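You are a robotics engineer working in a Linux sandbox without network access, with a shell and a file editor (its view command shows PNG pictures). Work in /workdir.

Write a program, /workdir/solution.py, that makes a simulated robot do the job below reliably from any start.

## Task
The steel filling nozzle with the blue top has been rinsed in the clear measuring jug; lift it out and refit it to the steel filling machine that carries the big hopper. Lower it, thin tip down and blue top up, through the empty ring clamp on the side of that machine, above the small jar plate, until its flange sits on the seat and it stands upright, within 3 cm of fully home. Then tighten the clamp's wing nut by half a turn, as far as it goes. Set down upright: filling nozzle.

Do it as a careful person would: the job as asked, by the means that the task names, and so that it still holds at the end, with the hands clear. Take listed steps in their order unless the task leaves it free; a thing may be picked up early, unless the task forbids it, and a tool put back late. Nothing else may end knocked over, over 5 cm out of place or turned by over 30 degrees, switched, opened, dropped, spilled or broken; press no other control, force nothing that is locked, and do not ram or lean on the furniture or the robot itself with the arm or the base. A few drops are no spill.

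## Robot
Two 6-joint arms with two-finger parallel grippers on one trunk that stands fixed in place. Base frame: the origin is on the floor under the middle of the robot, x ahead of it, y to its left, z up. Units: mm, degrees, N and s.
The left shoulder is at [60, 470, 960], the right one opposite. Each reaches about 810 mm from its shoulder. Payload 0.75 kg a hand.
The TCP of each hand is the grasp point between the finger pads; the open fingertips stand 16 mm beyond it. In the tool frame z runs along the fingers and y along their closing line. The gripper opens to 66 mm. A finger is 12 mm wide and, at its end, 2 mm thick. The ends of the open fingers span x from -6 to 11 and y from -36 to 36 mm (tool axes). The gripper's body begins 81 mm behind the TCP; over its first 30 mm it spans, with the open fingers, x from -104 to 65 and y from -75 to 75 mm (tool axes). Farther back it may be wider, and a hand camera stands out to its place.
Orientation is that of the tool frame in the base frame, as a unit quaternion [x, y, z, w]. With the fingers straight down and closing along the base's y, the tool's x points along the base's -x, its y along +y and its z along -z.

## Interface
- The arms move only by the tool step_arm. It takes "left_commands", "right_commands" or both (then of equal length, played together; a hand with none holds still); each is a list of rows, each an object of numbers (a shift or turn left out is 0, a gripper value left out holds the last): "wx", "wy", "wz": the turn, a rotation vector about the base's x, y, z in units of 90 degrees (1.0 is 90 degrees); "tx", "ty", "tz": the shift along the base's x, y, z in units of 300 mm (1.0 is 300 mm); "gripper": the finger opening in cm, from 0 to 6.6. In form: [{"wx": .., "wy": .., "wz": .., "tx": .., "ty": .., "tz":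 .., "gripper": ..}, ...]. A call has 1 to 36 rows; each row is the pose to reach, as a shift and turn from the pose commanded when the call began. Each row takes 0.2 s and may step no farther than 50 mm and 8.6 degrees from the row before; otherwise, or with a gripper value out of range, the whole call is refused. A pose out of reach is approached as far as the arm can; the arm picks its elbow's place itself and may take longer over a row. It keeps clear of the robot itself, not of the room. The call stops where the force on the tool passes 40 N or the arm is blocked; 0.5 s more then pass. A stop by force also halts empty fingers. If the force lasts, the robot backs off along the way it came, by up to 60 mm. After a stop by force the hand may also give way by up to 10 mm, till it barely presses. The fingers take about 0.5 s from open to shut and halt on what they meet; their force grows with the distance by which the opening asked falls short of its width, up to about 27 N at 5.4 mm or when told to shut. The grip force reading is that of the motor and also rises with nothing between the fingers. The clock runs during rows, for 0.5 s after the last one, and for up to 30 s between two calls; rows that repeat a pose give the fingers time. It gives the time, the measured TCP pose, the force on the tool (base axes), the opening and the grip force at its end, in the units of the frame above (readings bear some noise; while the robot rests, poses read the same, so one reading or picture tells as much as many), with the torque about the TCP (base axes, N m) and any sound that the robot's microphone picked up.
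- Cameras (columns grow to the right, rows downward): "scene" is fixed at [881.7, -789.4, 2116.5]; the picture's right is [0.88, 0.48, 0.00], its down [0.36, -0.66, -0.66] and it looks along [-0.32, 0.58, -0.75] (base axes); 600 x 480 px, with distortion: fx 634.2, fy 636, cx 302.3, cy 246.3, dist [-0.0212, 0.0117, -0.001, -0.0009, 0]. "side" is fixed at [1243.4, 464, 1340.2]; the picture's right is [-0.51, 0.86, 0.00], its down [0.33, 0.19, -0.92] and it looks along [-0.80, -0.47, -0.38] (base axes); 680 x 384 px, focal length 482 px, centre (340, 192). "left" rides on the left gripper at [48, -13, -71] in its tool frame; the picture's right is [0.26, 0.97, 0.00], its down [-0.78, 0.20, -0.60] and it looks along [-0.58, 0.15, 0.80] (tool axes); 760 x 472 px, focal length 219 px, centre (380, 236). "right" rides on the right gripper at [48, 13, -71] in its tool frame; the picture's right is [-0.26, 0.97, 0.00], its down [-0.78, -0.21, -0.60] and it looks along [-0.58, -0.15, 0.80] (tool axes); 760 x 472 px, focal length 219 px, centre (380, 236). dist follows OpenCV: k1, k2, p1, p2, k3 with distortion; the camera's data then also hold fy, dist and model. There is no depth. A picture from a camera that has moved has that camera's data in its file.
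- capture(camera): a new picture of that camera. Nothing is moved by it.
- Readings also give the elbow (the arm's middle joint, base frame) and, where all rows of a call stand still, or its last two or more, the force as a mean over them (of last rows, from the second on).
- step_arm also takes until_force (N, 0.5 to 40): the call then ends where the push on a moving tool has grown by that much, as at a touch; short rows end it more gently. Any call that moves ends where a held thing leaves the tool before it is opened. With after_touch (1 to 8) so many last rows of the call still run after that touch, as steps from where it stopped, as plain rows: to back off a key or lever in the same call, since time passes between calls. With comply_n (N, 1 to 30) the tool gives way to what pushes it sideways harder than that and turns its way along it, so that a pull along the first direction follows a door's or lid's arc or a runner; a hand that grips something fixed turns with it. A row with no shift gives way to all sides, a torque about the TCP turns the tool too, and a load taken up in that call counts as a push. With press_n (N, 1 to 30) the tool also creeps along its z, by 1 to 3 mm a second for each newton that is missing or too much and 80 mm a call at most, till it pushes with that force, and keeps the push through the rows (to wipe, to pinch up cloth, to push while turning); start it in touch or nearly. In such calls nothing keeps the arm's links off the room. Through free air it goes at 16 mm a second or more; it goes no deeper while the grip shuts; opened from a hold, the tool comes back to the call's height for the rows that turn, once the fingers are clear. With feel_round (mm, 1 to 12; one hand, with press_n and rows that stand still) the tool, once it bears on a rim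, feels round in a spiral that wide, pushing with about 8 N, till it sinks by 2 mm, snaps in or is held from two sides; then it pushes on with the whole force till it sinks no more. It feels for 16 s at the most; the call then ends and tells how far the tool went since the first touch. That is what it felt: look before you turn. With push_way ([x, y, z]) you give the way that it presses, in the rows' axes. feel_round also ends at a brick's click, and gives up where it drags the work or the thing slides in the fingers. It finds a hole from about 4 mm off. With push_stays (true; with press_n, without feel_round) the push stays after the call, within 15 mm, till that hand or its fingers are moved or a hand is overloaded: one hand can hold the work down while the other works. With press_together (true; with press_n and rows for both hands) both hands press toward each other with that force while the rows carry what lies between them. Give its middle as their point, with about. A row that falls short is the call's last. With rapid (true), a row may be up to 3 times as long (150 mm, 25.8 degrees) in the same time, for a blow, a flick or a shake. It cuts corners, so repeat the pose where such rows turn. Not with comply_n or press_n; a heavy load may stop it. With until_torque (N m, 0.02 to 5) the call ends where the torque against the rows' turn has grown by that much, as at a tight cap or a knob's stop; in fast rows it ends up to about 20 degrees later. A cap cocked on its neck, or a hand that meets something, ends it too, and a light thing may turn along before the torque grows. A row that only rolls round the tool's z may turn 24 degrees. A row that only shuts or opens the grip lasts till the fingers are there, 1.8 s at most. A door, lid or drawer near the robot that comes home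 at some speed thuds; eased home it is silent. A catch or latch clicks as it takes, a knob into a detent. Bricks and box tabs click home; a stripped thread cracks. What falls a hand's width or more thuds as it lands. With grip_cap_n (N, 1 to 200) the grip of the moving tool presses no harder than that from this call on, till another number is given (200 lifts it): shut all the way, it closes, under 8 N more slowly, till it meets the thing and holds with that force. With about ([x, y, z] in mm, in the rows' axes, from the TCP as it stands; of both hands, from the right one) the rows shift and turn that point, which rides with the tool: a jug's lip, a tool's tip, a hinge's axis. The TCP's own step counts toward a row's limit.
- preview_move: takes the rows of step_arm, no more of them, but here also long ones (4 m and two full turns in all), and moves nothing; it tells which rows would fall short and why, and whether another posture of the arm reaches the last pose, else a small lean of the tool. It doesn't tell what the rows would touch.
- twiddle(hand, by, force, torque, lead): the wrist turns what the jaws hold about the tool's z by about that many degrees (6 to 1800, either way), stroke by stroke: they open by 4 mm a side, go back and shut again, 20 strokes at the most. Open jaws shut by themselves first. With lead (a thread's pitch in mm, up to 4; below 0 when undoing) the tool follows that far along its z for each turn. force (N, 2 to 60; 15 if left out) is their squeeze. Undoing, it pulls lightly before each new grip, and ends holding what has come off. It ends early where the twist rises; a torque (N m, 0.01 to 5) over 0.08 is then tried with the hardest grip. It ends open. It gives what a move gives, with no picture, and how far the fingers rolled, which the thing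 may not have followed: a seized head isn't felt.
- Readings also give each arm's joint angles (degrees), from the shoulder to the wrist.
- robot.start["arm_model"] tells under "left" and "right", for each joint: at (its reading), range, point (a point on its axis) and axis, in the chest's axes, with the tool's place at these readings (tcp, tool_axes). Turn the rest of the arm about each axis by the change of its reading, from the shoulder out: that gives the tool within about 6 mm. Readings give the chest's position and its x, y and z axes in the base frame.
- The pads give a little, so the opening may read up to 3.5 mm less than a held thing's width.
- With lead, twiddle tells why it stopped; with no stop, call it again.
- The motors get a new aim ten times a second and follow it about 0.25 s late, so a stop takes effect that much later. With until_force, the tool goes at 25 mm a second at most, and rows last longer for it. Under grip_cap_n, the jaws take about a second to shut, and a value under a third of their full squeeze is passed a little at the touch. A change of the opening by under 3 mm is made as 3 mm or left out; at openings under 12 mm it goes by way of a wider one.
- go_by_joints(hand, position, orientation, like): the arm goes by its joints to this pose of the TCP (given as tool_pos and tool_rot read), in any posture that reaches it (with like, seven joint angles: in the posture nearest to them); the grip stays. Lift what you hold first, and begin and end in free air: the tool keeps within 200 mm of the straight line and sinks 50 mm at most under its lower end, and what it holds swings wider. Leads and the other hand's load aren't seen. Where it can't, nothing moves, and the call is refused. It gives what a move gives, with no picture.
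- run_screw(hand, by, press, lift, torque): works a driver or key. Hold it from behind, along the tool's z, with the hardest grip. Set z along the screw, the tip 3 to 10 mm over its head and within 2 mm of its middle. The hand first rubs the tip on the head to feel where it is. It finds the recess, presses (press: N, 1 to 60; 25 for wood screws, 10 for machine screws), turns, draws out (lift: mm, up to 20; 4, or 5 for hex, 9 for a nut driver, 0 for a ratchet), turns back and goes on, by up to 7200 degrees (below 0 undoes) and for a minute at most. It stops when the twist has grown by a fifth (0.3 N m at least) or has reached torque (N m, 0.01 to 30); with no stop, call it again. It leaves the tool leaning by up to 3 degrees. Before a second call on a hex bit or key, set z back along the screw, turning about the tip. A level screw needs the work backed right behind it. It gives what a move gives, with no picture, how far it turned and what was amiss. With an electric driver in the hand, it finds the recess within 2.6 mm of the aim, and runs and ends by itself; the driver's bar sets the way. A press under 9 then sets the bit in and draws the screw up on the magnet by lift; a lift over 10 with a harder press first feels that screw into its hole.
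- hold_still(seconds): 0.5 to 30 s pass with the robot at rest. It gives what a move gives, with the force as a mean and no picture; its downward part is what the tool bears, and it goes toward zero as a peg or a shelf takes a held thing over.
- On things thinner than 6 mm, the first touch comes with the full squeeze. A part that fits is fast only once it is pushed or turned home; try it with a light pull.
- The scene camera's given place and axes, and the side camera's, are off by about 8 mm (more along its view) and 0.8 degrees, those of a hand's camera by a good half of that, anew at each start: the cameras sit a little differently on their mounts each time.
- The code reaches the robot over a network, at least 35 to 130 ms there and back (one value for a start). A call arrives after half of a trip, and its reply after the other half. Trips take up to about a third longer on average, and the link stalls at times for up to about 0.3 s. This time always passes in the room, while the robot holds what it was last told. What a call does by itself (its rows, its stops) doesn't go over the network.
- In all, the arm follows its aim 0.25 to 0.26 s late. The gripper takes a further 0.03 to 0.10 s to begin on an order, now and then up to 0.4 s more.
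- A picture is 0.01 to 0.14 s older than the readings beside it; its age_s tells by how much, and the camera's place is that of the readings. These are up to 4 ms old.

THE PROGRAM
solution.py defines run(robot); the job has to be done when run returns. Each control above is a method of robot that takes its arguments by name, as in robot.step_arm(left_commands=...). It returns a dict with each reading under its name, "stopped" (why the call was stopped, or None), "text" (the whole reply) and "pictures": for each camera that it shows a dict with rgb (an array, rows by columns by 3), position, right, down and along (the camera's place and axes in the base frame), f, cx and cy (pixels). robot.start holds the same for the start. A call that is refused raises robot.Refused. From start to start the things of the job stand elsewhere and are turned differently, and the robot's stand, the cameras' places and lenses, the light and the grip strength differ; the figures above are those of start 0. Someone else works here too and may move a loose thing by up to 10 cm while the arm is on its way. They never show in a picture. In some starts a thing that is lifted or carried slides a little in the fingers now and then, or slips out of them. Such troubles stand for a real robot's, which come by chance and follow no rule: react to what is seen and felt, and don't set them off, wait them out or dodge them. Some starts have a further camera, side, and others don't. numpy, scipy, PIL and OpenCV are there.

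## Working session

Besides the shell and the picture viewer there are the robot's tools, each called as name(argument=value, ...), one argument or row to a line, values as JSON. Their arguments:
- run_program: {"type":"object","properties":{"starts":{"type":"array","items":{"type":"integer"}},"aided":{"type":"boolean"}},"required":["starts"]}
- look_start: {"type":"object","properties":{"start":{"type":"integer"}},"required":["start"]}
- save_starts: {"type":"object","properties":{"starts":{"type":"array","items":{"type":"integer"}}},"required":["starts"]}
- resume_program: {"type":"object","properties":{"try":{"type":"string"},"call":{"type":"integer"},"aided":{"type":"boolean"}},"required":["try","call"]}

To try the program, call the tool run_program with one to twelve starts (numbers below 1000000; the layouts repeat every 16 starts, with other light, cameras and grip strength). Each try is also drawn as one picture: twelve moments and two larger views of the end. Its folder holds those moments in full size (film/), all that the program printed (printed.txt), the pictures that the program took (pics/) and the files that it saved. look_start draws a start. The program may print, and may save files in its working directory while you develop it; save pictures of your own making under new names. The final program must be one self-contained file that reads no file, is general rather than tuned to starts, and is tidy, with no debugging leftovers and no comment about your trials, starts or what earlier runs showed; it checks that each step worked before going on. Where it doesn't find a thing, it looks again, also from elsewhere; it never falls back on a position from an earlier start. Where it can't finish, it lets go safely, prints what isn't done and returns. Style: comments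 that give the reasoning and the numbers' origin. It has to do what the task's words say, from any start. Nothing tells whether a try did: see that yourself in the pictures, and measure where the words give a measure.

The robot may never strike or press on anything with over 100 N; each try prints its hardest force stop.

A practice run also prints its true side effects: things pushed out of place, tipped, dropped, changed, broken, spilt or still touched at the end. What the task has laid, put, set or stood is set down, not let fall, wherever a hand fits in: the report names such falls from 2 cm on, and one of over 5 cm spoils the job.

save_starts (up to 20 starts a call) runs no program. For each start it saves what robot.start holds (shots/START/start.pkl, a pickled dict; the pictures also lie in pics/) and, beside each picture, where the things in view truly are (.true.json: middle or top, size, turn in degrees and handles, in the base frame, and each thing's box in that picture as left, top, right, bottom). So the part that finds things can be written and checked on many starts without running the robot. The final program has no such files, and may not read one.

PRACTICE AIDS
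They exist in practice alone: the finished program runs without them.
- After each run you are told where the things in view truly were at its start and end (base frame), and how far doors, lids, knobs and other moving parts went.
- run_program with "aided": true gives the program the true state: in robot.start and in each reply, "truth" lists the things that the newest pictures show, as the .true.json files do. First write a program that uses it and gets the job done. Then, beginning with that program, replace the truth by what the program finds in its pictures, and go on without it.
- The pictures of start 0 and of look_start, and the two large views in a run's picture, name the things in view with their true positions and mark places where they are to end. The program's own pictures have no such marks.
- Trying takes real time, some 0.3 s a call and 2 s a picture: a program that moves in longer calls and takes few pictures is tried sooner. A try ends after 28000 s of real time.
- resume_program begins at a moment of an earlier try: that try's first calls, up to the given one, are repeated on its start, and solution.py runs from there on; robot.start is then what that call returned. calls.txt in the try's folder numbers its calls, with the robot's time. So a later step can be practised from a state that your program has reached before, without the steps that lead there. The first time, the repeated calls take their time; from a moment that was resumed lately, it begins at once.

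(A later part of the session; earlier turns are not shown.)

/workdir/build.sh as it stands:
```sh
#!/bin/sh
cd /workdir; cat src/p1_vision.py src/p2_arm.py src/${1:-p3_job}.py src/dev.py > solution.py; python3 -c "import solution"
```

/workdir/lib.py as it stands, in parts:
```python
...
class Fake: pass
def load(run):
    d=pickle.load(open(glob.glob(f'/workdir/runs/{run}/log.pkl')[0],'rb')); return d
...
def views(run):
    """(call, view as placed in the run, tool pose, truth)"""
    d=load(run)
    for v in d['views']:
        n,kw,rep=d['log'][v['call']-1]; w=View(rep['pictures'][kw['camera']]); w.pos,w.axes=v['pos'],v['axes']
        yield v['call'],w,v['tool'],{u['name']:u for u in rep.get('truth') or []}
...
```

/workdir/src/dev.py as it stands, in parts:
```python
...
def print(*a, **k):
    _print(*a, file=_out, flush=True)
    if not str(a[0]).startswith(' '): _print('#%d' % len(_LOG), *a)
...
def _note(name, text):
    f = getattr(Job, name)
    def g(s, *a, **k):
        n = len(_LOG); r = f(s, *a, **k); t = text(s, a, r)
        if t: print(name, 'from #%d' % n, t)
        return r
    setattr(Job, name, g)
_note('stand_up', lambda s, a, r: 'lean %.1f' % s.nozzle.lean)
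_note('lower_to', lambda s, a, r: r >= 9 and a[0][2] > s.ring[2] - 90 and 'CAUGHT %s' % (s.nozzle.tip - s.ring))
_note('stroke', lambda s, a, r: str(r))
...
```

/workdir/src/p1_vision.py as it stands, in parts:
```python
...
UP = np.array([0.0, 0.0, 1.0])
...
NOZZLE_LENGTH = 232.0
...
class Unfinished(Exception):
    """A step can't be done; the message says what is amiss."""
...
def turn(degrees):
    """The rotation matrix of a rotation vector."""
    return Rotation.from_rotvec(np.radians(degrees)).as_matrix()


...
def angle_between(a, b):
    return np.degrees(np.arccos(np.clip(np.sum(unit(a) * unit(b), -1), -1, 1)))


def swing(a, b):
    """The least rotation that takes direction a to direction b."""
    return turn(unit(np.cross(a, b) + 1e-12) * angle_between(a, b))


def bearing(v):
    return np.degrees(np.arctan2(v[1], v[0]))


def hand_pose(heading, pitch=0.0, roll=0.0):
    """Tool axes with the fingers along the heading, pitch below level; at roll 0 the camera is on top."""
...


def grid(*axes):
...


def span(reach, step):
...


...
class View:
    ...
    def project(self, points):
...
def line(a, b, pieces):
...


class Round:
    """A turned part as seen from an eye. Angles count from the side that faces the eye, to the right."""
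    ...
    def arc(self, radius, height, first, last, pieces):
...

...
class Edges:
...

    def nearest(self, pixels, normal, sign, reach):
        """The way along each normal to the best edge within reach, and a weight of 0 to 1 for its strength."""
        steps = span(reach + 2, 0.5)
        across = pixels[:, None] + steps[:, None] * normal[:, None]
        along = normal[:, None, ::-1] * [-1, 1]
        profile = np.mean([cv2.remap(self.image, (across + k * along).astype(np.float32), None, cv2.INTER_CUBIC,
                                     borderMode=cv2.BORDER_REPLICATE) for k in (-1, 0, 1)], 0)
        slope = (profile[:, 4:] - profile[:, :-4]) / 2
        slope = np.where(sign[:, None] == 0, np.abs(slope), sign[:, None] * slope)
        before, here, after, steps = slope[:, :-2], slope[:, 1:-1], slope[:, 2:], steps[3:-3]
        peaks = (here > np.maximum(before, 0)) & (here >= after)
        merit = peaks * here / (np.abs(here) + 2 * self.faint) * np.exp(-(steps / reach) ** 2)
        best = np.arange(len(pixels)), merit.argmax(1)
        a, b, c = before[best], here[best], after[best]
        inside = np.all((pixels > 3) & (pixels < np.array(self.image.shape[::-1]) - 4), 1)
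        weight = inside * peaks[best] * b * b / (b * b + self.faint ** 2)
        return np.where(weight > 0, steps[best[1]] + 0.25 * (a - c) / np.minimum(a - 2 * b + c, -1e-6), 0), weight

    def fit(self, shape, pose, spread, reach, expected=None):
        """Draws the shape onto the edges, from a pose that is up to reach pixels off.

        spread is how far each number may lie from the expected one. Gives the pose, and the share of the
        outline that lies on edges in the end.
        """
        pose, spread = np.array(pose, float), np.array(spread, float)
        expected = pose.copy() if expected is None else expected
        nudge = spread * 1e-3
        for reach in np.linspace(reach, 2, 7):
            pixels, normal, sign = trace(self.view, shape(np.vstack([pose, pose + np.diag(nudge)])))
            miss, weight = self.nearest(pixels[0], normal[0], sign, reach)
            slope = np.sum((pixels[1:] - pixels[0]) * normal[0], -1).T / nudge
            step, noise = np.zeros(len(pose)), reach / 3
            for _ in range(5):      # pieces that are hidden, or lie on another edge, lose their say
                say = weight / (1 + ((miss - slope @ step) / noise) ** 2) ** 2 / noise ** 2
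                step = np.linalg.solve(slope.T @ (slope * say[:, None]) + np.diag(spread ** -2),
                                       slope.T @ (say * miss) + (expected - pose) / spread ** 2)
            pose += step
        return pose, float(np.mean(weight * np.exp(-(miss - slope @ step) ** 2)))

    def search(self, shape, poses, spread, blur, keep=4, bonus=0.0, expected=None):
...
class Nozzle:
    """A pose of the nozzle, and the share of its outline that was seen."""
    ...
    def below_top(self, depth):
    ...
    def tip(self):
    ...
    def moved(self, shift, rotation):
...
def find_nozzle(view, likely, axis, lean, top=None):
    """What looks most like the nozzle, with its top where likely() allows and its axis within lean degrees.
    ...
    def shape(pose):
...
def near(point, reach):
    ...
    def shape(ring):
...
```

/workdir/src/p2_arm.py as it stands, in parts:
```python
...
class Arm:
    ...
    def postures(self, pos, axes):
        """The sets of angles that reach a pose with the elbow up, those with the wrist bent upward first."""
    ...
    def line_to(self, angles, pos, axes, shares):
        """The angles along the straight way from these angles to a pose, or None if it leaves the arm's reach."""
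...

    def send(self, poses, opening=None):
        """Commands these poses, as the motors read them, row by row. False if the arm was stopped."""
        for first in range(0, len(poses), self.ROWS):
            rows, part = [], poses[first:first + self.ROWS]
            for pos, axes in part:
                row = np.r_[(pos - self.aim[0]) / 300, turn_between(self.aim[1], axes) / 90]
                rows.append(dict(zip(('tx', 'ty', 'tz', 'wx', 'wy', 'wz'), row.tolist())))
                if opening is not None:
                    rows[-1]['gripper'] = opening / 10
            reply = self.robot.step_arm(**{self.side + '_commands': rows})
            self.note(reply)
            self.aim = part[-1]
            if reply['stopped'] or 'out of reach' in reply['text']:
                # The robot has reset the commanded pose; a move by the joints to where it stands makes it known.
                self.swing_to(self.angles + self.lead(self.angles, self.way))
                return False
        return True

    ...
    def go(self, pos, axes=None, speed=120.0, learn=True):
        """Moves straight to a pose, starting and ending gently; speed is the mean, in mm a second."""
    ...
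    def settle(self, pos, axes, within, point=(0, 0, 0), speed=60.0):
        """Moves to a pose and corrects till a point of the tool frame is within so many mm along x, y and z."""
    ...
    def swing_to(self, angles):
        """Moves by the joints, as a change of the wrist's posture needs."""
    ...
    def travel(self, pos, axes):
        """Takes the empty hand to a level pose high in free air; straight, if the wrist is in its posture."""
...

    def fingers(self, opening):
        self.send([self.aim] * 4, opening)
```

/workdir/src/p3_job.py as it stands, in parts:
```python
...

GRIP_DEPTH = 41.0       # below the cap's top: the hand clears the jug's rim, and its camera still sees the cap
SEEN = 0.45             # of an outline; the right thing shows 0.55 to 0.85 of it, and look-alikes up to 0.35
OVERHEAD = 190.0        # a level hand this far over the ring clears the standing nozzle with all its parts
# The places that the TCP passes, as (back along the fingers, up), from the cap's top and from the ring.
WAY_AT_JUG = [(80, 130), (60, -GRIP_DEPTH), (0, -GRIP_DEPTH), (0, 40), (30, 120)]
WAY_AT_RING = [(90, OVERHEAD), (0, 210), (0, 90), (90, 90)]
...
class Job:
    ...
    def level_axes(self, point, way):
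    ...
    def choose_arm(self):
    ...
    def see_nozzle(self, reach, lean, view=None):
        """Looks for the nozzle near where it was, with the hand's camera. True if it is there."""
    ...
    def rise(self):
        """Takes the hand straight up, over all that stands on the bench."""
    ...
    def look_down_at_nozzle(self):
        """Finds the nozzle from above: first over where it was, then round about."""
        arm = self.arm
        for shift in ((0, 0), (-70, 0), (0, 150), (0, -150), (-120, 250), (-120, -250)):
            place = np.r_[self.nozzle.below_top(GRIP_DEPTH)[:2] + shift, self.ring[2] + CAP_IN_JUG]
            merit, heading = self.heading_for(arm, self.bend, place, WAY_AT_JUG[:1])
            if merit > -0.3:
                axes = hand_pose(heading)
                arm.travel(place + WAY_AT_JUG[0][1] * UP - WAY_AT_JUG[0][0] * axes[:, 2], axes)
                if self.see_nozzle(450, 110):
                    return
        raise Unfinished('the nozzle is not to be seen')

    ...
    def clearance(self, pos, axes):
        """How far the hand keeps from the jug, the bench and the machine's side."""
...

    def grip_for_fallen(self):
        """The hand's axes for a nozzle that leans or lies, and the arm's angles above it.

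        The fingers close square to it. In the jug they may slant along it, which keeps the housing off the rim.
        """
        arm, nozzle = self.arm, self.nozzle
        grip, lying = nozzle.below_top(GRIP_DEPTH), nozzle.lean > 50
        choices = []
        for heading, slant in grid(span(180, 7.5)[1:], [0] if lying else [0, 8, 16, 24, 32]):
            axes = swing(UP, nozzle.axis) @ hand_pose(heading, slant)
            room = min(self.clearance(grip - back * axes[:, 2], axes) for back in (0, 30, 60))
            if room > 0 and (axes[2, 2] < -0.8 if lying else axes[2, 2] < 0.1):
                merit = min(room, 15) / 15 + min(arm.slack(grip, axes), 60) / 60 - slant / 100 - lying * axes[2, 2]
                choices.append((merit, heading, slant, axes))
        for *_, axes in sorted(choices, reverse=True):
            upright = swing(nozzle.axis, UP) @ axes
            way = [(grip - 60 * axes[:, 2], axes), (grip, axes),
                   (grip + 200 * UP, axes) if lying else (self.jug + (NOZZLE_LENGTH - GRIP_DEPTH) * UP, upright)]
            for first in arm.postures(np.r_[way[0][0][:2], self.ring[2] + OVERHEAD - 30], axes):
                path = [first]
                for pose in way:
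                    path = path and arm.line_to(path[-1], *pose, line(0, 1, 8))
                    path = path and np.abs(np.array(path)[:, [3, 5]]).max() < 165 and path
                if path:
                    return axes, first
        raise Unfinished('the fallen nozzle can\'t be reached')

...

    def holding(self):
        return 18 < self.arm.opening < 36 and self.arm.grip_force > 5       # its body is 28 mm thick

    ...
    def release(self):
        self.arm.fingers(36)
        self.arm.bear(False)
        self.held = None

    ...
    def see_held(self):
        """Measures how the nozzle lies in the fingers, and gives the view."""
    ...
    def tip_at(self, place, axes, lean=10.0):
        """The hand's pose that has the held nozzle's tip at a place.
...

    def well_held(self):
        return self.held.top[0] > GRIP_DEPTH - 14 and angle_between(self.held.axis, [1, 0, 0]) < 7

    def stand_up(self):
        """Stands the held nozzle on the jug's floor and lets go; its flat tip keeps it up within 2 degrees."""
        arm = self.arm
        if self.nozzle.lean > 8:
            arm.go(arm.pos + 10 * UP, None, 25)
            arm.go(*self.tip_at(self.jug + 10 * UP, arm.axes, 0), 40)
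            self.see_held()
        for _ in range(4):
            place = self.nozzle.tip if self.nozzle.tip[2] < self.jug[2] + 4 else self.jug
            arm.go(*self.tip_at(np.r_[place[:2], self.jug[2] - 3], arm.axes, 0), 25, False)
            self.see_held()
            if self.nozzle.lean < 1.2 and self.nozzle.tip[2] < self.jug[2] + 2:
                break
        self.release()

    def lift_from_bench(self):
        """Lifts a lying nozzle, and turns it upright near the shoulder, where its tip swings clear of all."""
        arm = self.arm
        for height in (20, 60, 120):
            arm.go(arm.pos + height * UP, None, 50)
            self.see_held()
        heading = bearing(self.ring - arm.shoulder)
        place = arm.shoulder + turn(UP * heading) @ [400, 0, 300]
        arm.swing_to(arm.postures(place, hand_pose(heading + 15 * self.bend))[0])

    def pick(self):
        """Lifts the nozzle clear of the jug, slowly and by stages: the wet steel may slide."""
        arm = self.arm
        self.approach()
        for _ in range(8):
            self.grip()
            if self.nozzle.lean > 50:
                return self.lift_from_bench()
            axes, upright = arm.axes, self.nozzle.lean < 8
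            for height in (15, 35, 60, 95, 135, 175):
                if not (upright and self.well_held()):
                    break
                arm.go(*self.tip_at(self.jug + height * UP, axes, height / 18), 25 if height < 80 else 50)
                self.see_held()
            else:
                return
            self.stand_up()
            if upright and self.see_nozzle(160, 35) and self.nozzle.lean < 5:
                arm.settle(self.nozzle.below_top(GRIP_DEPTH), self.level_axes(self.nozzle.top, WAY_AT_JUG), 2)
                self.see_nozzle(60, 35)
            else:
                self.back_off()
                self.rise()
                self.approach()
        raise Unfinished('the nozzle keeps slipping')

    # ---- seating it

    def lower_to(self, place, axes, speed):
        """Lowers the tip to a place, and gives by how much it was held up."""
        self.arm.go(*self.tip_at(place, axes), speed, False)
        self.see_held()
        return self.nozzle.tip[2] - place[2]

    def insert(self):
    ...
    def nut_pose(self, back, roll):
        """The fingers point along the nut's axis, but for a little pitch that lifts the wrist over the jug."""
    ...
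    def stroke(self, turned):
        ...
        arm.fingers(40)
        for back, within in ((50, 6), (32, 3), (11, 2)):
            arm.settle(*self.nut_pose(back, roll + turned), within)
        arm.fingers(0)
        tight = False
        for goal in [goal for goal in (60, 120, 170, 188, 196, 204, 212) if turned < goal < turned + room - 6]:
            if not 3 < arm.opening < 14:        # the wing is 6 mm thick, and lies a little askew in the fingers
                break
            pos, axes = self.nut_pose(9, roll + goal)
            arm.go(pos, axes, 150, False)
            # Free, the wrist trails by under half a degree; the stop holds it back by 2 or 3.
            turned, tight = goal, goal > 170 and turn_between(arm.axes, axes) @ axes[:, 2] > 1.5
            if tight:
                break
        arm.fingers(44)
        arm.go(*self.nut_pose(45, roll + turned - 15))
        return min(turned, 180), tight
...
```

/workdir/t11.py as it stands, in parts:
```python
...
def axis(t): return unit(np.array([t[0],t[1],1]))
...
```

View /workdir/v/a.png

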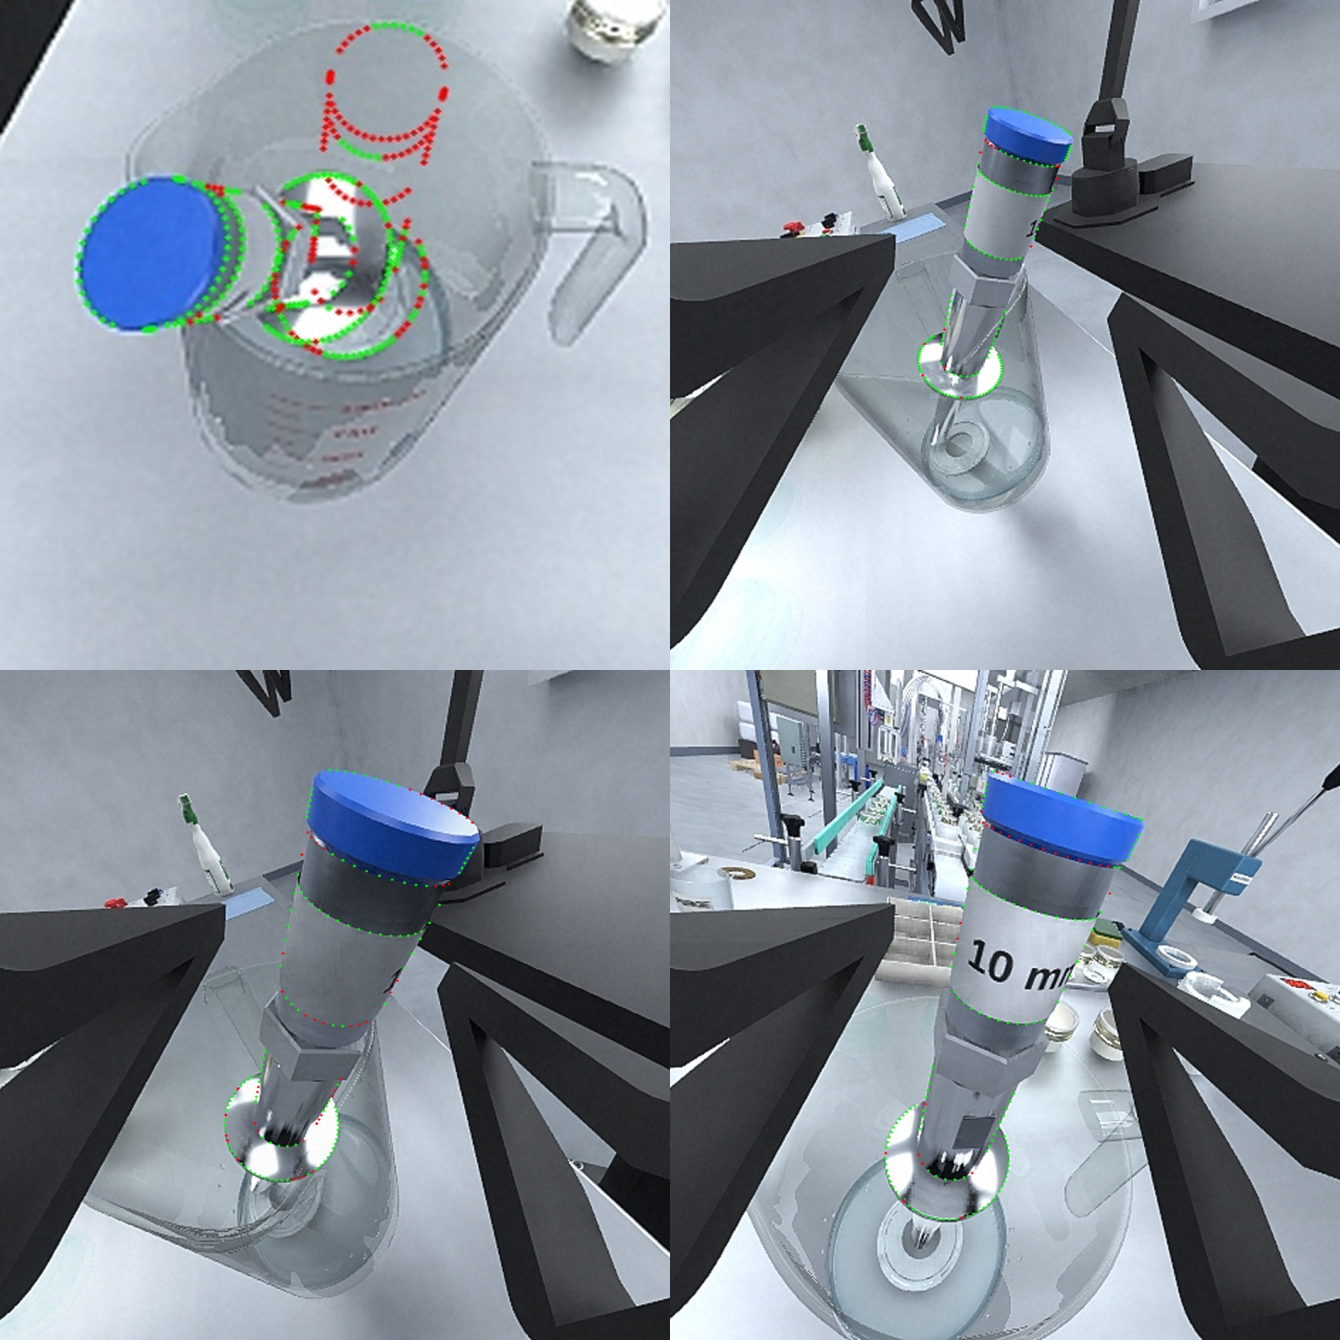

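```bash
cd /workdir; for s in 14 15 0 9 2; do echo == $s; grep -v "look derr" runs/016_start$s/dev.txt | tac | sed '/fingers (40/q' | tac | sed 's/\[(.clamp.*//;' | cut -c1-170 | head -14; done
```

```text
== 14
  #46 fingers (40,) [ 526.3 -533.6 1091.1] F[12 -4 -2] w40.0/0
  #47 t68 go [ 562.1 -532.5 1029.2] err [-0.9 -0.3 -0.7] [-0.2  0.3 -0. ] dq [-0.1 -0.2  0.1 -0.2  0.3  0. ] ++-+-- F[-12   1   2] w40.0/0
  #48 t69 go [ 580.  -532.5 1026.7] err [-0.1 -0.2 -2.1] [-0.1  0.5 -0.1] dq [ 0.   0.1  0.   0.   0.4 -0.1] ++-++- F[-15   1   1] w40.0/0
  #49 t70 go [ 600.8 -532.5 1023.8] err [ 0.1 -0.5 -0.9] [-0.1  0.1 -0.1] dq [ 0.   0.1  0.   0.3 -0.  -0.3] ++-++- F[-15   0  -1] w40.0/0
  #50 fingers (0,) [ 601.3 -533.2 1023.3] F[-19   1   1] w6.8/30
  #51 t76 go [ 602.8 -532.5 1023.5] err [-1.1  0.8 -1.9] [-0.1  0.3  0.2] dq [ 0.  -0.   0.3 -0.4  0.1  0.2] ++---+ F[-30   5   2] w6.0/30
  #52 t79 go [ 602.8 -532.5 1023.5] err [-0.8  2.4 -1.9] [-0.5  0.2  0.5] dq [ 0.1  0.   0.3 -0.5 -0.1 -0.1] ++-+-+ F[-25   2   4] w6.0/30
  #53 t82 go [ 602.8 -532.5 1023.5] err [-0.6  4.  -1.1] [-1.   0.1  0.8] dq [ 0.3 -0.   0.3 -0.5 -0.2 -0.6] -+-+++ F[-33   4   1] w6.8/30
  #54 t84 go [ 602.8 -532.5 1023.5] err [-0.9  4.4 -0.8] [-3.   0.1  1.3] dq [ 0.2 -0.1  0.2 -1.2 -0.2 -2.1] -+-+++ F[-35   5   1] w7.3/30
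  #56 swing right [-10.1  12.  118.1 -20.4 -31.8 111.3] [ 600.4 -527.8 1019.7] F[-13   3   6] w15.6/5
  #56 fingers (44,) [ 600.4 -527.8 1019.7] F[-13   3   6] w15.6/5
  #57 t87 go [ 567.1 -532.5 1028.5] err [ 1.  -0.3  0.5] [ 0.5 -0.  -0.1] dq [-0.   0.1 -0.2 -0.1  0.1  0.6] --++-- F[17 -1 -3] w14.0/0
stroke from #44 (180, np.True_)
  #58 t89 go [ 523.1 -532.8 1099. ] err [-1.3  0.1 -2.1] [ 0.1  0.5 -0.1] dq [ 0.1 -0.2  0.2 -0.2  0.5  0.2] --+-++ F[12 -3 -5] w14.0/0
== 15
  #48 fingers (40,) [ 525.9 -530.3 1086.3] F[12 -4  0] w39.6/0
  #49 t67 go [ 561.7 -528.7 1025.2] err [ 0.2 -0.9 -0.7] [ 0.1  0.5 -0.1] dq [-0.1 -0.1 -0.2 -0.4  0.8  0.5] ++-+-- F[-14   1   2] w39.6/0
  #50 t68 go [ 579.5 -528.7 1022.6] err [-1.1 -0.3 -0.9] [-0.1  0.1 -0.2] dq [ 0.  -0.1  0.3  0.4 -0.1 -0.4] ++-+-- F[-13   1   3] w39.6/0
  #51 t70 go [ 600.3 -528.7 1019.7] err [ 0.2 -1.  -2.4] [ 0.2  0.1 -0.2] dq [-0.1  0.3  0.   0.3 -0.2 -0.2] ++-+++ F[-15   1   0] w39.6/0
  #52 t71 go [ 600.3 -528.7 1019.7] err [ 0.9  0.6 -2.8] [0.1 0.6 0.3] dq [-0.   0.3 -0.3 -0.8  0.5  0.7] +---++ F[ -1   0 -11] w39.6/0
  #53 t72 go [ 600.3 -528.7 1019.7] err [1.5 0.4 0.1] [-0.3 -0.1  0.1] dq [ 0.1  0.2 -0.3  0.  -0.1 -0.4] +-++-- F[14 -3 -5] w39.6/0
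  #54 fingers (0,) [ 601.4 -528.1 1022.3] F[12 -1  1] w9.5/33
  #56 swing right [ -9.4  11.4 117.8 -17.3 -33.2 -37.5] [ 601.  -528.1 1020.6] F[-17   0   2] w6.2/33
  #56 t77 go [ 602.3 -528.7 1019.5] err [-1.4  0.6  1.2] [-20.5  -0.1   2.7] dq [  0.1  -0.3   0.3   0.5  -0.  -21. ] +--+++ F[-17   0   2] w6.2/33
stopped ['stopped in row 11 (right hand): the force on the tool passed its limit at 40 N (the readin']
  #57 t80 go [ 602.3 -528.7 1019.5] err [-1.1  0.3  1.2] [-0.4  0.1  0.2] dq [-0.1 -0.3  0.1 -0.5  0.2 -0. ] -+--++ F[-23   4   0] w5.9/32
  #58 t84 go [ 602.3 -528.7 1019.5] err [-1.   0.   1.3] [-0.4 -0.1  0.3] dq [-0.1 -0.3  0.1 -0.6 -0.1  0.1] -+-+-+ F[-21   1   1] w5.9/33
  #59 t87 go [ 602.3 -528.7 1019.5] err [-0.7  0.   0.8] [-0.8  0.   0.3] dq [-0.1 -0.2  0.1 -0.6  0.  -0.4] ++-+++ F[-29   2   2] w6.6/33
  #60 t88 go [ 602.3 -528.7 1019.5] err [-0.8  0.4  0.5] [-3.3 -0.   0.8] dq [-0.1 -0.2  0.1 -0.7 -0.1 -2.8] ++-+-+ F[-20   2   3] w7.3/34
== 0
  #47 fingers (40,) [ 631.5  264.7 1075.8] F[13 -6 -3] w39.4/0
  #48 t70 go [ 667.   266.7 1026.3] err [ 0.5 -1.2 -2.3] [-0.1  0.2 -0.3] dq [-0.   0.3 -0.1 -0.4  0.3  0.5] -+---+ F[-8  4  3] w39.4/0
  #49 t72 go [ 684.8  266.7 1023.7] err [-0.2 -1.6 -2.1] [-0.2  0.2  0.1] dq [ 0.2  0.2 -0.1  0.5 -0.1 -0.1] -+-++- F[-16   6   1] w39.4/0
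  #50 t73 go [ 705.5  266.7 1020.8] err [-0.6 -0.3 -0.7] [-0.2  0.2  0.1] dq [ 0.1 -0.   0.1  0.6  0.  -0.3] -+-++- F[-16   6   1] w39.4/0
  #51 fingers (0,) [ 705.2  266.5 1020.1] F[-12   5   2] w6.8/27
  #52 t78 go [ 707.6  266.7 1020.6] err [-0.8  1.  -3.7] [-0.4  0.6  0.3] dq [-0.   0.   0.3  0.9  0.1 -0.2] -+--+- F[-28  10   2] w6.1/27
  #53 t82 go [ 707.6  266.7 1020.6] err [ 0.5  4.1 -3.8] [-1.1  0.5  0.9] dq [-0.2  0.2  0.1  1.1 -0.3  0.3] -+--+- F[-18   4   1] w6.0/27
  #54 t85 go [ 707.6  266.7 1020.5] err [ 0.1  5.5 -1.3] [-0.6  0.4  0.8] dq [-0.3 -0.2  0.3  0.9 -0.1 -0.1] +---+- F[-10   2 -11] w6.6/27
  #55 t87 go [ 707.6  266.7 1020.5] err [ 0.2  5.4 -1. ] [-3.   0.4  1.2] dq [-0.3 -0.2  0.3  1.  -0.1  2.2] ++--+- F[-26  11   3] w7.7/27
  #57 swing left [  24.2   35.    80.1   60.9  -28.7 -147.7] [ 706.3  272.6 1016.7] F[-7  5  7] w14.6/4
  #57 fingers (44,) [ 706.3  272.6 1016.7] F[-7  5  7] w14.6/4
  #58 t90 go [ 671.9  266.7 1025.6] err [-0.8  1.1  1.4] [-0.  -0.2 -0. ] dq [-0.1 -0.3  0.3 -0.5 -0.1  0.4] +-+--+ F[13 -5 -5] w13.4/0
stroke from #45 (180, np.True_)
  #59 t92 go [ 626.1  267.8 1097. ] err [-0.3  0.8  1.2] [-0.1  0.  -0.2] dq [-0.2 -0.3  0.1 -0.1  0.4  0. ] +-+++- F[15 -8 -3] w13.4/0
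== 9
  #47 fingers (40,) [ 620.4  269.3 1080.1] F[16 -8 -1] w39.7/0
  #48 t70 go [ 655.   271.1 1028.9] err [-0.2 -1.9 -3.7] [ 0.2  0.7 -0.3] dq [ 0.1  0.2 -0.1  0.6  0.5 -0.7] -+---+ F[-14   6   2] w39.7/0
  #49 t71 go [ 672.8  271.1 1026.4] err [-0.4  0.1 -4. ] [-0.2  0.5 -0.1] dq [-0.   0.1  0.2  0.1  0.2  0.2] -+-++- F[-16   6   2] w39.7/0
  #50 t72 go [ 672.9  271.1 1026.4] err [ 0.6 -0.2  2.8] [-0.  -0.2 -0.2] dq [-0.1 -0.2 -0.2 -0.1  0.3 -0.1] ------ F[ 0  0 -7] w39.7/0
  #51 t74 go [ 693.6  271.1 1023.5] err [-0.3 -0.2 -1.4] [-0.2  0.   0.1] dq [ 0.   0.1  0.1 -0.2 -0.2  0.4] -+-++- F[-17   6   1] w39.7/0
  #52 fingers (0,) [ 693.7  270.8 1022.7] F[-16   6   0] w6.7/33
  #53 t79 go [ 695.6  271.1 1023.2] err [-0.5 -1.3  0.8] [-0.   0.2 -0.1] dq [ 0.1 -0.1 -0.1  0.5  0.2 -0.5] -+-++- F[-23   7   1] w6.1/33
  #54 t83 go [ 695.6  271.1 1023.2] err [-0.4 -2.7  0.6] [ 0.  -0.1 -0.1] dq [ 0.3  0.1 -0.2  0.2 -0.2 -0.3] -+---- F[-21   5   1] w5.9/32
  #55 t86 go [ 695.6  271.1 1023.2] err [-1.2 -3.3  0.1] [-0.5  0.1 -0.4] dq [ 0.2 -0.1  0.1 -0.2  0.2  0.6] --+-+- F[12 -8 -6] w6.6/33
  #56 t88 go [ 695.6  271.1 1023.2] err [-1.  -3.  -1.1] [-2.1  0.2  0.1] dq [ 0.3  0.1 -0.   0.5  0.   1.7] -+-+-- F[-19   6  -1] w7.7/33
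  #57 fingers (44,) [ 696.1  272.1 1023.1] F[-16   7   2] w43.7/0
  #58 t91 go [ 660.   271.1 1028.2] err [0.2 1.2 0.7] [-0.1  0.1 -0.1] dq [-0.2 -0.2  0.1 -0.1  0.3  0.1] +-+--+ F[18 -8 -3] w43.7/0
stroke from #45 (180, np.True_)
  #59 t93 go [ 615.2  272.3 1098.9] err [ 0.5  0.5 -1.4] [ 0.2  0.1 -0. ] dq [-0.1  0.1  0.1 -0.2  0.1  0.1] +-+++- F[15 -7 -1] w43.7/0
== 2
  #48 fingers (40,) [ 584.8  319.9 1086.3] F[12 -7 -2] w40.0/0
  #49 t73 go [ 620.1  320.5 1029.8] err [-0.9 -0.5 -1.8] [-0.3  0.6 -0. ] dq [ 0.1 -0.1  0.1  0.6  0.5 -0.2] -+---+ F[-13   5   2] w40.0/0
  #50 t74 go [ 638.   320.5 1027.3] err [ 0.4 -0.2 -2.4] [-0.1  0.6 -0.1] dq [-0.   0.1 -0.1  0.5  0.6 -0.3] -+--+- F[-15   3   1] w40.0/0
  #51 t76 go [ 658.8  320.5 1024.4] err [-0.3 -0.9 -1.7] [ 0.3  0.1 -0.2] dq [ 0.1  0.1  0.1 -0.2 -0.1 -0.1] -+--+- F[-16   3   0] w40.0/0
  #52 fingers (0,) [ 659.   319.6 1023.4] F[-15   3   0] w6.5/33
  #53 t81 go [ 660.8  320.5 1024.1] err [-1.2 -0.7 -2.1] [-1.1  0.2  0.1] dq [ 0.1  0.   0.3  0.1 -0.1  1.2] -+-++- F[-24   5   1] w5.9/33
  #54 t84 go [ 660.8  320.5 1024.1] err [-0.2  0.3 -2.3] [-1.1  0.4  0.2] dq [-0.   0.1  0.   0.4  0.2  0.8] -+--+- F[-22   1   2] w5.9/33
  #55 t87 go [ 660.8  320.5 1024.1] err [-0.3  0.9 -1.5] [-0.9  0.3  0.3] dq [-0.   0.   0.1  0.5  0.   0.6] ------ F[-11   1  -7] w6.8/33
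  #56 t89 go [ 660.8  320.5 1024.1] err [-0.5  0.6 -1.4] [-3.   0.2  0.7] dq [ 0.   0.   0.1  0.5 -0.1  2.8] ------ F[-8 -2 -7] w7.4/33
  #57 fingers (44,) [ 661.   320.5 1025.9] F[ 0  0 -6] w44.3/0
  #58 t92 go [ 625.1  320.5 1029.1] err [ 0.6 -0.2 -0.4] [-0.3 -0.1  0.3] dq [ 0.1  0.2 -0.2  0.5 -0.3 -0.1] +-++-+ F[16 -5 -4] w44.3/0
stroke from #46 (180, np.True_)
  #59 t94 go [ 580.7  320.3 1098.8] err [-1.4  1.7  0.5] [-0.2 -0.1  0.4] dq [ 0.  -0.3  0.3  0.3 -0.4  0. ] +-+++- F[14 -7 -3] w44.3/0
      truth [700.0, 369.0, 1044.0] tilt 0 [928.0, 1160.0] 
```

```bash
cd /workdir; cat > t33.py <<'E'
from lib import *
ims=[]
for run,calls in (('016_start7',(8,11,56)),('016_start2',(8,))):
  for call,v,tool,tr in views(run):
    if call in calls:
        n=find_nozzle(v,near(tool[0],200),UP,35)
        b=Round(n.top,n.axis,v.pos)
        k=4
        im=cv2.resize(v.rgb[...,::-1].astype(np.uint8),None,fx=k,fy=k,interpolation=cv2.INTER_CUBIC)
        for d,col in ((50,(0,0,255)),(55,(0,255,0)),(60,(255,0,0)),(65,(0,255,255)),(70,(255,0,255))):
            for p in v.project(b.arc(16,-d,-100,100,20)): cv2.circle(im,tuple(((p+.5)*k).astype(int).tolist()),2,col,-1)
        c=(v.project(n.below_top(60))*k).astype(int); s=330 if call==11 else 200
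        ims.append(cv2.resize(im[c[1]-s:c[1]+s,c[0]-s:c[0]+s],(500,500)))
cv2.imwrite('v/a.png',np.vstack([np.hstack(ims[:2]),np.hstack(ims[2:4])]))
E
python3 t33.py
```

```text
(no output)
```

View /workdir/v/a.png

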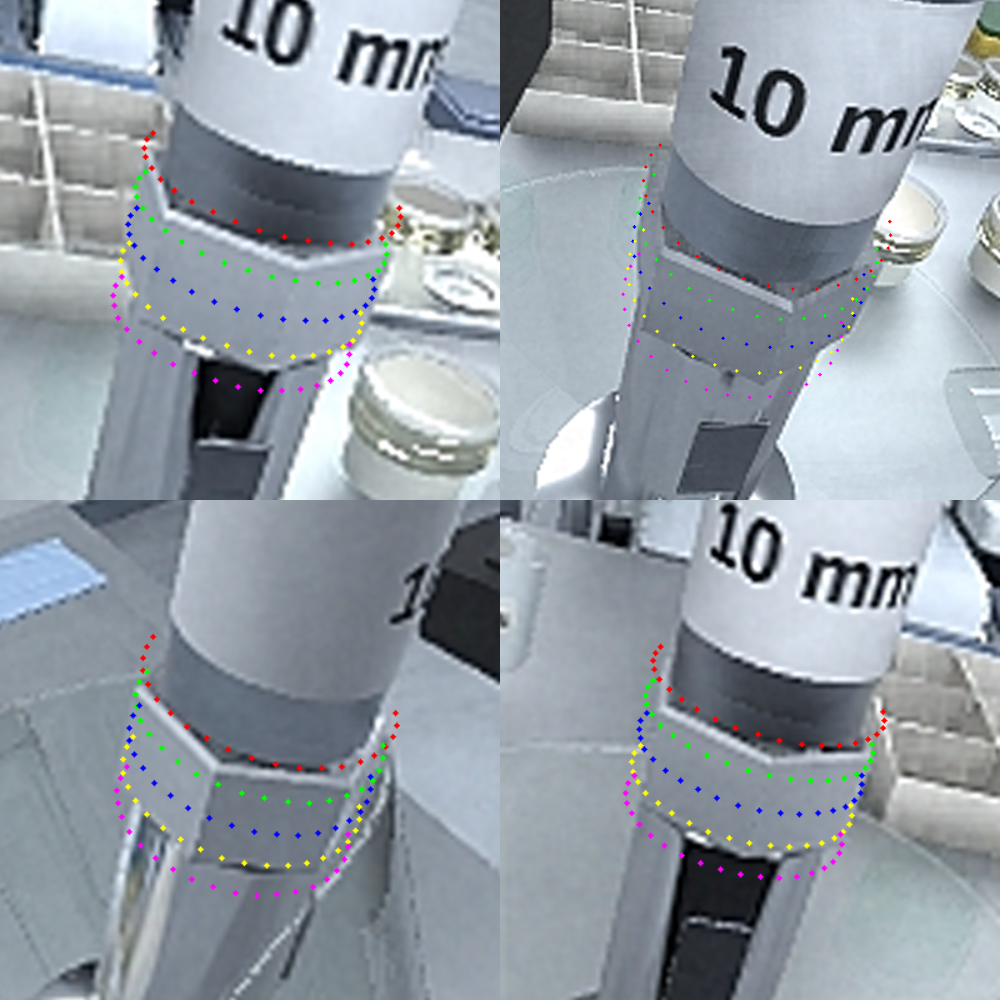

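```bash
cd /workdir; cp -r src src_016
python3 - <<'E'
import re
p='/workdir/src/p2_arm.py'; s=open(p).read()
s=s.replace('''    def send(self, poses, opening=None):''','''    def send(self, poses, opening=None, **options):''')
s=s.replace('''reply = self.robot.step_arm(**{self.side + '_commands': rows})''','''reply = self.robot.step_arm(**{self.side + '_commands': rows}, **options)''')
s=s.replace('''    def fingers(self, opening):
        self.send([self.aim] * 4, opening)
''','''    def fingers(self, opening, squeeze=200):
        """Opens or shuts the fingers; the squeeze is in N, and 200 is all that they have."""
        if not any(self.send([self.aim] * 4, opening, grip_cap_n=squeeze) for _ in range(3)):   # a stop halts them
            raise Unfinished('the fingers are blocked')
''')
open(p,'w').write(s)

p='/workdir/src/p1_vision.py'; s=open(p).read()
s=s.replace('''        inside = np.all((pixels > 3) & (pixels < np.array(self.image.shape[::-1]) - 4), 1)
        weight = inside * peaks[best] * b * b / (b * b + self.faint ** 2)
''','''        weight = self.inside(pixels) * peaks[best] * b * b / (b * b + self.faint ** 2)
''')
s=s.replace('''    def nearest(self, pixels, normal, sign, reach):''','''    def inside(self, pixels):
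        return np.all((pixels > 3) & (pixels < np.array(self.image.shape[::-1]) - 4), 1)

    def nearest(self, pixels, normal, sign, reach):''')
s=s.replace('''        return pose, float(np.mean(weight * np.exp(-(miss - slope @ step) ** 2)))
''','''        in_view = max(0.8, self.inside(pixels[0]).mean())       # a fifth may be cut off at no cost
        return pose, float(np.mean(weight * np.exp(-(miss - slope @ step) ** 2)) / in_view)
''')
open(p,'w').write(s)

p='/workdir/src/p3_job.py'; s=open(p).read()
s=s.replace('''GRIP_DEPTH = 41.0       # below the cap's top: the hand clears the jug's rim, and its camera still sees the cap
''','''# Places for the fingers, below the cap's top. The hexagon is as near to the nozzle's weight as the jug's rim lets
# them come. The label, just above it, serves where the nozzle leans on that rim, and for a grip that has to slide.
HEXAGON, LABEL = 56.0, 42.0
''')
s=s.replace("WAY_AT_JUG = [(80, 130), (60, -GRIP_DEPTH), (0, -GRIP_DEPTH), (0, 40), (30, 120)]","WAY_AT_JUG = [(80, 130), (60, -HEXAGON), (0, -HEXAGON), (0, 40), (30, 120)]")
s=s.replace("self.nozzle.below_top(GRIP_DEPTH)[:2] + shift","self.nozzle.below_top(LABEL)[:2] + shift")
a=s.index("    def grip_for_fallen(self):"); b=s.index("    def holding(self):")
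s=s[:a]+'''    def way_for(self, first, poses):
        """How comfortably straight moves lead through these poses from the first angles: below 0 they don't."""
        arm, path = self.arm, [first]
        for pose in poses:
            part = arm.line_to(path[-1], *pose, line(0, 1, 8))
            if part is None:
                return -1
            path += part
        path = np.array(path)
        to_limits = np.minimum(path - arm.limits[:, 0], arm.limits[:, 1] - path)[:, 3:].min()
        return min(1, to_limits / 15, (np.abs(path[:, 4]).min() - 8) / 15)      # a straight wrist loses its way

    def grip_for_fallen(self):
        """The hand's axes for a nozzle that leans or lies, and the arm's angles above it.

        The fingers close square to it. In the jug they may slant along it, which keeps the housing off the rim,
        and the wrist keeps its posture, so that it can go on from there.
        """
        arm, nozzle = self.arm, self.nozzle
        grip, lying = nozzle.below_top(LABEL), nozzle.lean > 50
        standing = self.jug + (NOZZLE_LENGTH - LABEL) * UP
        level = self.level_axes(standing + LABEL * UP, WAY_AT_JUG)
        choices = []
        for aside, slant in grid(span(180 if lying else 75, 7.5), [0] if lying else [0, 8, 16, 24, 32]):
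            upright = hand_pose(bearing(level[:, 2]) + aside, slant)
            axes = swing(UP, nozzle.axis) @ upright
            room = min(self.clearance(grip - back * axes[:, 2], axes) for back in (0, 30, 60))
            if room > 0 and (axes[2, 2] < -0.8 if lying else axes[2, 2] < 0.1):
                merit = min(room, 15) / 15 - slant / 100 - (axes[2, 2] if lying else abs(aside) / 150)
                choices.append((merit, aside, slant, axes, upright))
        best = (0, None, None)
        for merit, *_, axes, upright in sorted(choices, reverse=True):
            if merit + 1 < best[0]:
                break
            way = [(grip - 60 * axes[:, 2], axes), (grip, axes)]
            way += [(grip + 200 * UP, axes)] if lying else [(standing, upright), (standing, level)]
            above = np.r_[way[0][0][:2], self.ring[2] + OVERHEAD - 30]
            for first in arm.postures(above, axes):
                comfort = self.way_for(first, way)
                if comfort > 0 and (lying or first[4] < 0) and merit + comfort > best[0]:
                    best = (merit + comfort, axes, first)
        if not best[0]:
            raise Unfinished('the fallen nozzle can\\'t be reached')
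        return best[1:]

    def approach(self):
        """Brings the open fingers round the nozzle. It is seen anew at each step, as the jug may be moved."""
        arm = self.arm
        for _ in range(5):
            self.look_down_at_nozzle()
            if self.nozzle.lean < 5:
                self.jug, axes, depth = self.nozzle.tip, self.level_axes(self.nozzle.top, WAY_AT_JUG), HEXAGON
                arm.travel(self.nozzle.top + WAY_AT_JUG[0][1] * UP - WAY_AT_JUG[0][0] * axes[:, 2], axes)
            else:
                (axes, angles), depth = self.grip_for_fallen(), LABEL
                arm.swing_to(angles)
            for back, within in ((60, 3), (0, [1.5, 1.5, 2])):
                before = self.nozzle
                arm.settle(before.below_top(depth) - back * axes[:, 2], axes, within)
                if not self.see_nozzle(160, 35) or np.linalg.norm(self.nozzle.top - before.top) > 6 + back / 4:
                    break
            else:
                return
            arm.go(arm.pos - (60 - back) * axes[:, 2])
            self.rise()
        raise Unfinished('the fingers could not be brought round the nozzle')

'''+s[b:]
s=s.replace("self.arm.fingers(36)","self.arm.fingers(44)")
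a=s.index("    def well_held(self):"); b=s.index("    def lift_from_bench(self):")
s=s[:a]+'''    def well_held(self):
        return self.held.top[0] > LABEL - 12 and angle_between(self.held.axis, [1, 0, 0]) < 7

    def stand_up(self):
        """Stands the held nozzle on the jug's floor: where its tip is, if that is on the floor already."""
        arm = self.arm
        if self.nozzle.lean > 8:
            arm.go(arm.pos + 8 * UP, None, 25)
            arm.go(*self.tip_at(self.jug + 10 * UP, arm.axes, 0), 40)
            self.see_held()
        place = self.nozzle.tip if self.nozzle.tip[2] < self.jug[2] + 4 else self.jug
        arm.go(*self.tip_at(np.r_[place[:2], self.jug[2] - 2], arm.axes, 0), 25, False)
        self.see_held()

    def slide_grip(self):
        """Slides the fingers down the standing nozzle under a light squeeze; let go, it would topple."""
        arm, grip = self.arm, self.nozzle.tip + (NOZZLE_LENGTH - LABEL) * UP
        arm.fingers(0, 4)
        arm.go(grip, hand_pose(bearing(arm.axes[:, 2])), 20, False)
        self.grip()

'''+s[b:]
a=s.index("    def pick(self):"); b=s.index("    # ---- seating it")
s=s[:a]+'''    def pick(self):
        """Lifts the nozzle clear of the jug by stages, and looks after each whether the wet steel has slid."""
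        arm = self.arm
        self.approach()
        self.grip()
        if self.nozzle.lean > 50:
            return self.lift_from_bench()
        for _ in range(8):
            if self.nozzle.lean > 8 or not self.well_held():
                self.stand_up()
            if not self.well_held():
                self.slide_grip()
            axes = self.level_axes(self.jug + NOZZLE_LENGTH * UP, WAY_AT_JUG)
            for height in (15, 35, 60, 95, 135, 175):
                if not self.well_held():
                    break
                arm.go(*self.tip_at(self.jug + height * UP, axes, height / 18), 25 if height < 80 else 50)
                self.see_held()
            else:
                return
        raise Unfinished('the nozzle keeps slipping')

'''+s[b:]
s=s.replace("pos, axes = self.nut_pose(9, roll + goal)","pos, axes = self.nut_pose(10.5, roll + goal)")
open(p,'w').write(s)
p='/workdir/src/dev.py'; s=open(p).read()
s=s.replace("_note('lower_to'","_note('slide_grip', lambda s, a, r: 'held %s %s lean %.1f' % (s.held.top, np.degrees(s.held.axis[1:]), s.nozzle.lean))\n_note('lower_to'")
open(p,'w').write(s)
E
grep -n GRIP_DEPTH src/p*.py; ./build.sh
cat > t34.py <<'E'
"""leaning-grasp planner over layouts and lean directions"""
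from lib import *
import json
for st in map(int,sys.argv[1:]):
    r=Fake(); r.start=pickle.load(open(f'/workdir/shots/{st}/start.pkl','rb'))
    j=Job(r); tr={}
    for f in glob.glob(f'/workdir/shots/{st}/pics/*.true.json'):
        d=json.load(open(f)); 
        for t in (d if isinstance(d,list) else d.get('things',d.get('truth'))): tr[t['name']]=t
    c=np.array(tr['wide filling nozzle']['centre']); w=np.array(tr['clamp wing nut']['centre'])
    j.ring=w+[26,48,0]; j.jug=np.r_[c[:2],852]; j.nozzle=Nozzle(j.jug+232*UP,UP,1); j.choose_arm()
    lev=bearing(j.level_axes(j.nozzle.top,WAY_AT_JUG)[:,2]); out=[]; t=time.time()
    for a in range(0,360,30):
        d=turn(UP*a)@[1,0,0]; ax=d*np.sin(np.radians(29))+UP*np.cos(np.radians(29))
        j.nozzle=Nozzle(j.jug-35*d+232*ax+2*UP,ax,1)
        try:
            axes,q=j.grip_for_fallen(); up=swing(ax,UP)@axes; g=j.nozzle.below_top(LABEL)
            out.append('%d:(%+.0f,%.0f,r%.0f)'%(a,bearing(up[:,2])-lev,-np.degrees(np.arcsin(up[2,2])),min(j.clearance(g-b*axes[:,2],axes) for b in (0,30,60))))
        except Unfinished: out.append('%d:NONE'%a)
    print(st,j.arm.side,j.bend,'lev %.0f'%lev,' '.join(out),'%.1fs'%((time.time()-t)/12),flush=True)
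E
ls shots/0 shots/0/pics; (python3 t34.py 0 1 2 3 4 5 6 7 > o1.txt 2>&1 &  python3 t34.py 8 9 10 11 12 13 14 > o2.txt 2>&1; wait); cat o1.txt o2.txt
```

```text
shots/0:
pics
start.pkl

shots/0/pics:
000_left.json
000_left.png
000_left.true.json
000_right.json
000_right.png
000_right.true.json
000_scene.json
000_scene.png
000_scene.true.json
000_side.json
000_side.png
000_side.true.json
0 left 1 lev 0 0:(-22,8,r13) 30:(+0,8,r14) 60:(-7,8,r16) 90:(+8,8,r17) 120:(+8,8,r15) 150:(+0,24,r15) 180:(+0,24,r20) 210:(+0,24,r15) 240:(-7,8,r15) 270:(-7,8,r17) 300:(-7,8,r14) 330:(-7,8,r13) 0.2s
1 left 1 lev -6 0:(-15,8,r13) 30:(+0,16,r13) 60:(+0,8,r15) 90:(+0,16,r17) 120:(+15,8,r15) 150:(+0,24,r16) 180:(+0,24,r19) 210:(-30,8,r16) 240:(+0,8,r16) 270:(-7,0,r13) 300:(-15,0,r0) 330:(-22,-0,r4) 1.8s
2 left 1 lev -2 0:(-15,8,r12) 30:(+0,8,r13) 60:(+8,8,r15) 90:(+15,8,r18) 120:(+15,24,r16) 150:(+0,24,r15) 180:(-7,24,r19) 210:(+0,24,r14) 240:(-7,8,r14) 270:(+0,8,r15) 300:(+0,8,r14) 330:(+0,8,r14) 0.2s
3 left 1 lev -14 0:(-7,8,r13) 30:(-22,8,r15) 60:(+0,8,r18) 90:(+0,16,r15) 120:(+0,16,r12) 150:(+0,24,r18) 180:(+0,24,r19) 210:(-22,8,r15) 240:(-7,16,r16) 270:(+0,0,r13) 300:(-22,8,r13) 330:(-15,8,r10) 0.5s
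4 right -1 lev 2 0:(+0,16,r11) 30:(+0,8,r14) 60:(+0,8,r14) 90:(+0,8,r15) 120:(+8,8,r14) 150:(+0,24,r14) 180:(+8,24,r19) 210:(+0,24,r15) 240:(-15,24,r16) 270:(-15,8,r18) 300:(-7,8,r15) 330:(+0,8,r13) 0.2s
5 left 1 lev -14 0:(-7,8,r13) 30:(-7,8,r13) 60:(+0,8,r18) 90:(+0,16,r15) 120:(+15,16,r14) 150:(+0,24,r18) 180:(+0,24,r19) 210:(-22,8,r15) 240:(-7,16,r16) 270:(-22,8,r14) 300:(-30,8,r12) 330:(-22,8,r10) 0.8s
6 left 1 lev -16 0:(-7,8,r13) 30:(-7,8,r14) 60:(+0,8,r18) 90:(+8,16,r16) 120:(+8,16,r12) 150:(+0,24,r19) 180:(+0,24,r18) 210:(-22,8,r15) 240:(+0,16,r15) 270:(+0,8,r18) 300:(-15,8,r14) 330:(+8,8,r13) 0.2s
7 left 1 lev -12 0:(-15,8,r14) 30:(+0,16,r13) 60:(+0,8,r18) 90:(+0,16,r15) 120:(+15,8,r16) 150:(+0,24,r18) 180:(+0,24,r19) 210:(-22,8,r16) 240:(+8,8,r16) 270:(+0,0,r13) 300:(-22,0,r1) 330:(-15,-0,r4) 1.7s
8 left 1 lev -4 0:(-22,8,r14) 30:(+0,8,r13) 60:(-7,8,r18) 90:(+8,8,r15) 120:(+8,8,r16) 150:(+0,24,r16) 180:(+0,24,r19) 210:(-30,8,r16) 240:(+0,8,r16) 270:(-7,8,r18) 300:(-30,8,r13) 330:(-15,-0,r4) 1.1s
9 left 1 lev 0 0:(-22,8,r13) 30:(+0,8,r14) 60:(-7,8,r16) 90:(+8,8,r17) 120:(+8,8,r15) 150:(+0,24,r15) 180:(+0,24,r20) 210:(+0,24,r15) 240:(-7,8,r15) 270:(-7,8,r17) 300:(-30,8,r14) 330:(-22,8,r11) 0.5s
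10 left 1 lev -6 0:(-15,8,r13) 30:(+8,8,r14) 60:(+0,8,r15) 90:(+0,16,r17) 120:(+8,16,r14) 150:(+0,24,r16) 180:(+0,24,r19) 210:(-30,8,r16) 240:(+0,8,r16) 270:(-7,8,r18) 300:(-22,8,r14) 330:(-15,8,r11) 0.4s
11 left 1 lev -4 0:(-15,8,r12) 30:(+8,8,r14) 60:(-7,8,r18) 90:(+15,8,r18) 120:(+15,16,r17) 150:(+0,24,r16) 180:(-7,24,r20) 210:(-30,8,r16) 240:(+0,8,r16) 270:(+0,8,r15) 300:(+0,8,r15) 330:(+0,8,r13) 0.2s
12 left 1 lev -2 0:(-22,8,r13) 30:(+0,8,r13) 60:(+8,8,r15) 90:(+8,8,r16) 120:(+8,8,r16) 150:(+0,24,r15) 180:(+0,24,r19) 210:(+0,24,r14) 240:(-7,8,r14) 270:(+0,8,r15) 300:(-7,8,r13) 330:(-7,8,r13) 0.2s
Traceback (most recent call last):
  File "/workdir/t34.py", line 11, in <module>
    j.ring=w+[26,48,0]; j.jug=np.r_[c[:2],852]; j.nozzle=Nozzle(j.jug+232*UP,UP,1); j.choose_arm()
                                                                                    ~~~~~~~~~~~~^^
  File "<string>", line 848, in choose_arm
  File "<string>", line 795, in stand_aside
  File "<string>", line 712, in swing_to
AttributeError: 'Fake' object has no attribute 'go_by_joints'
```

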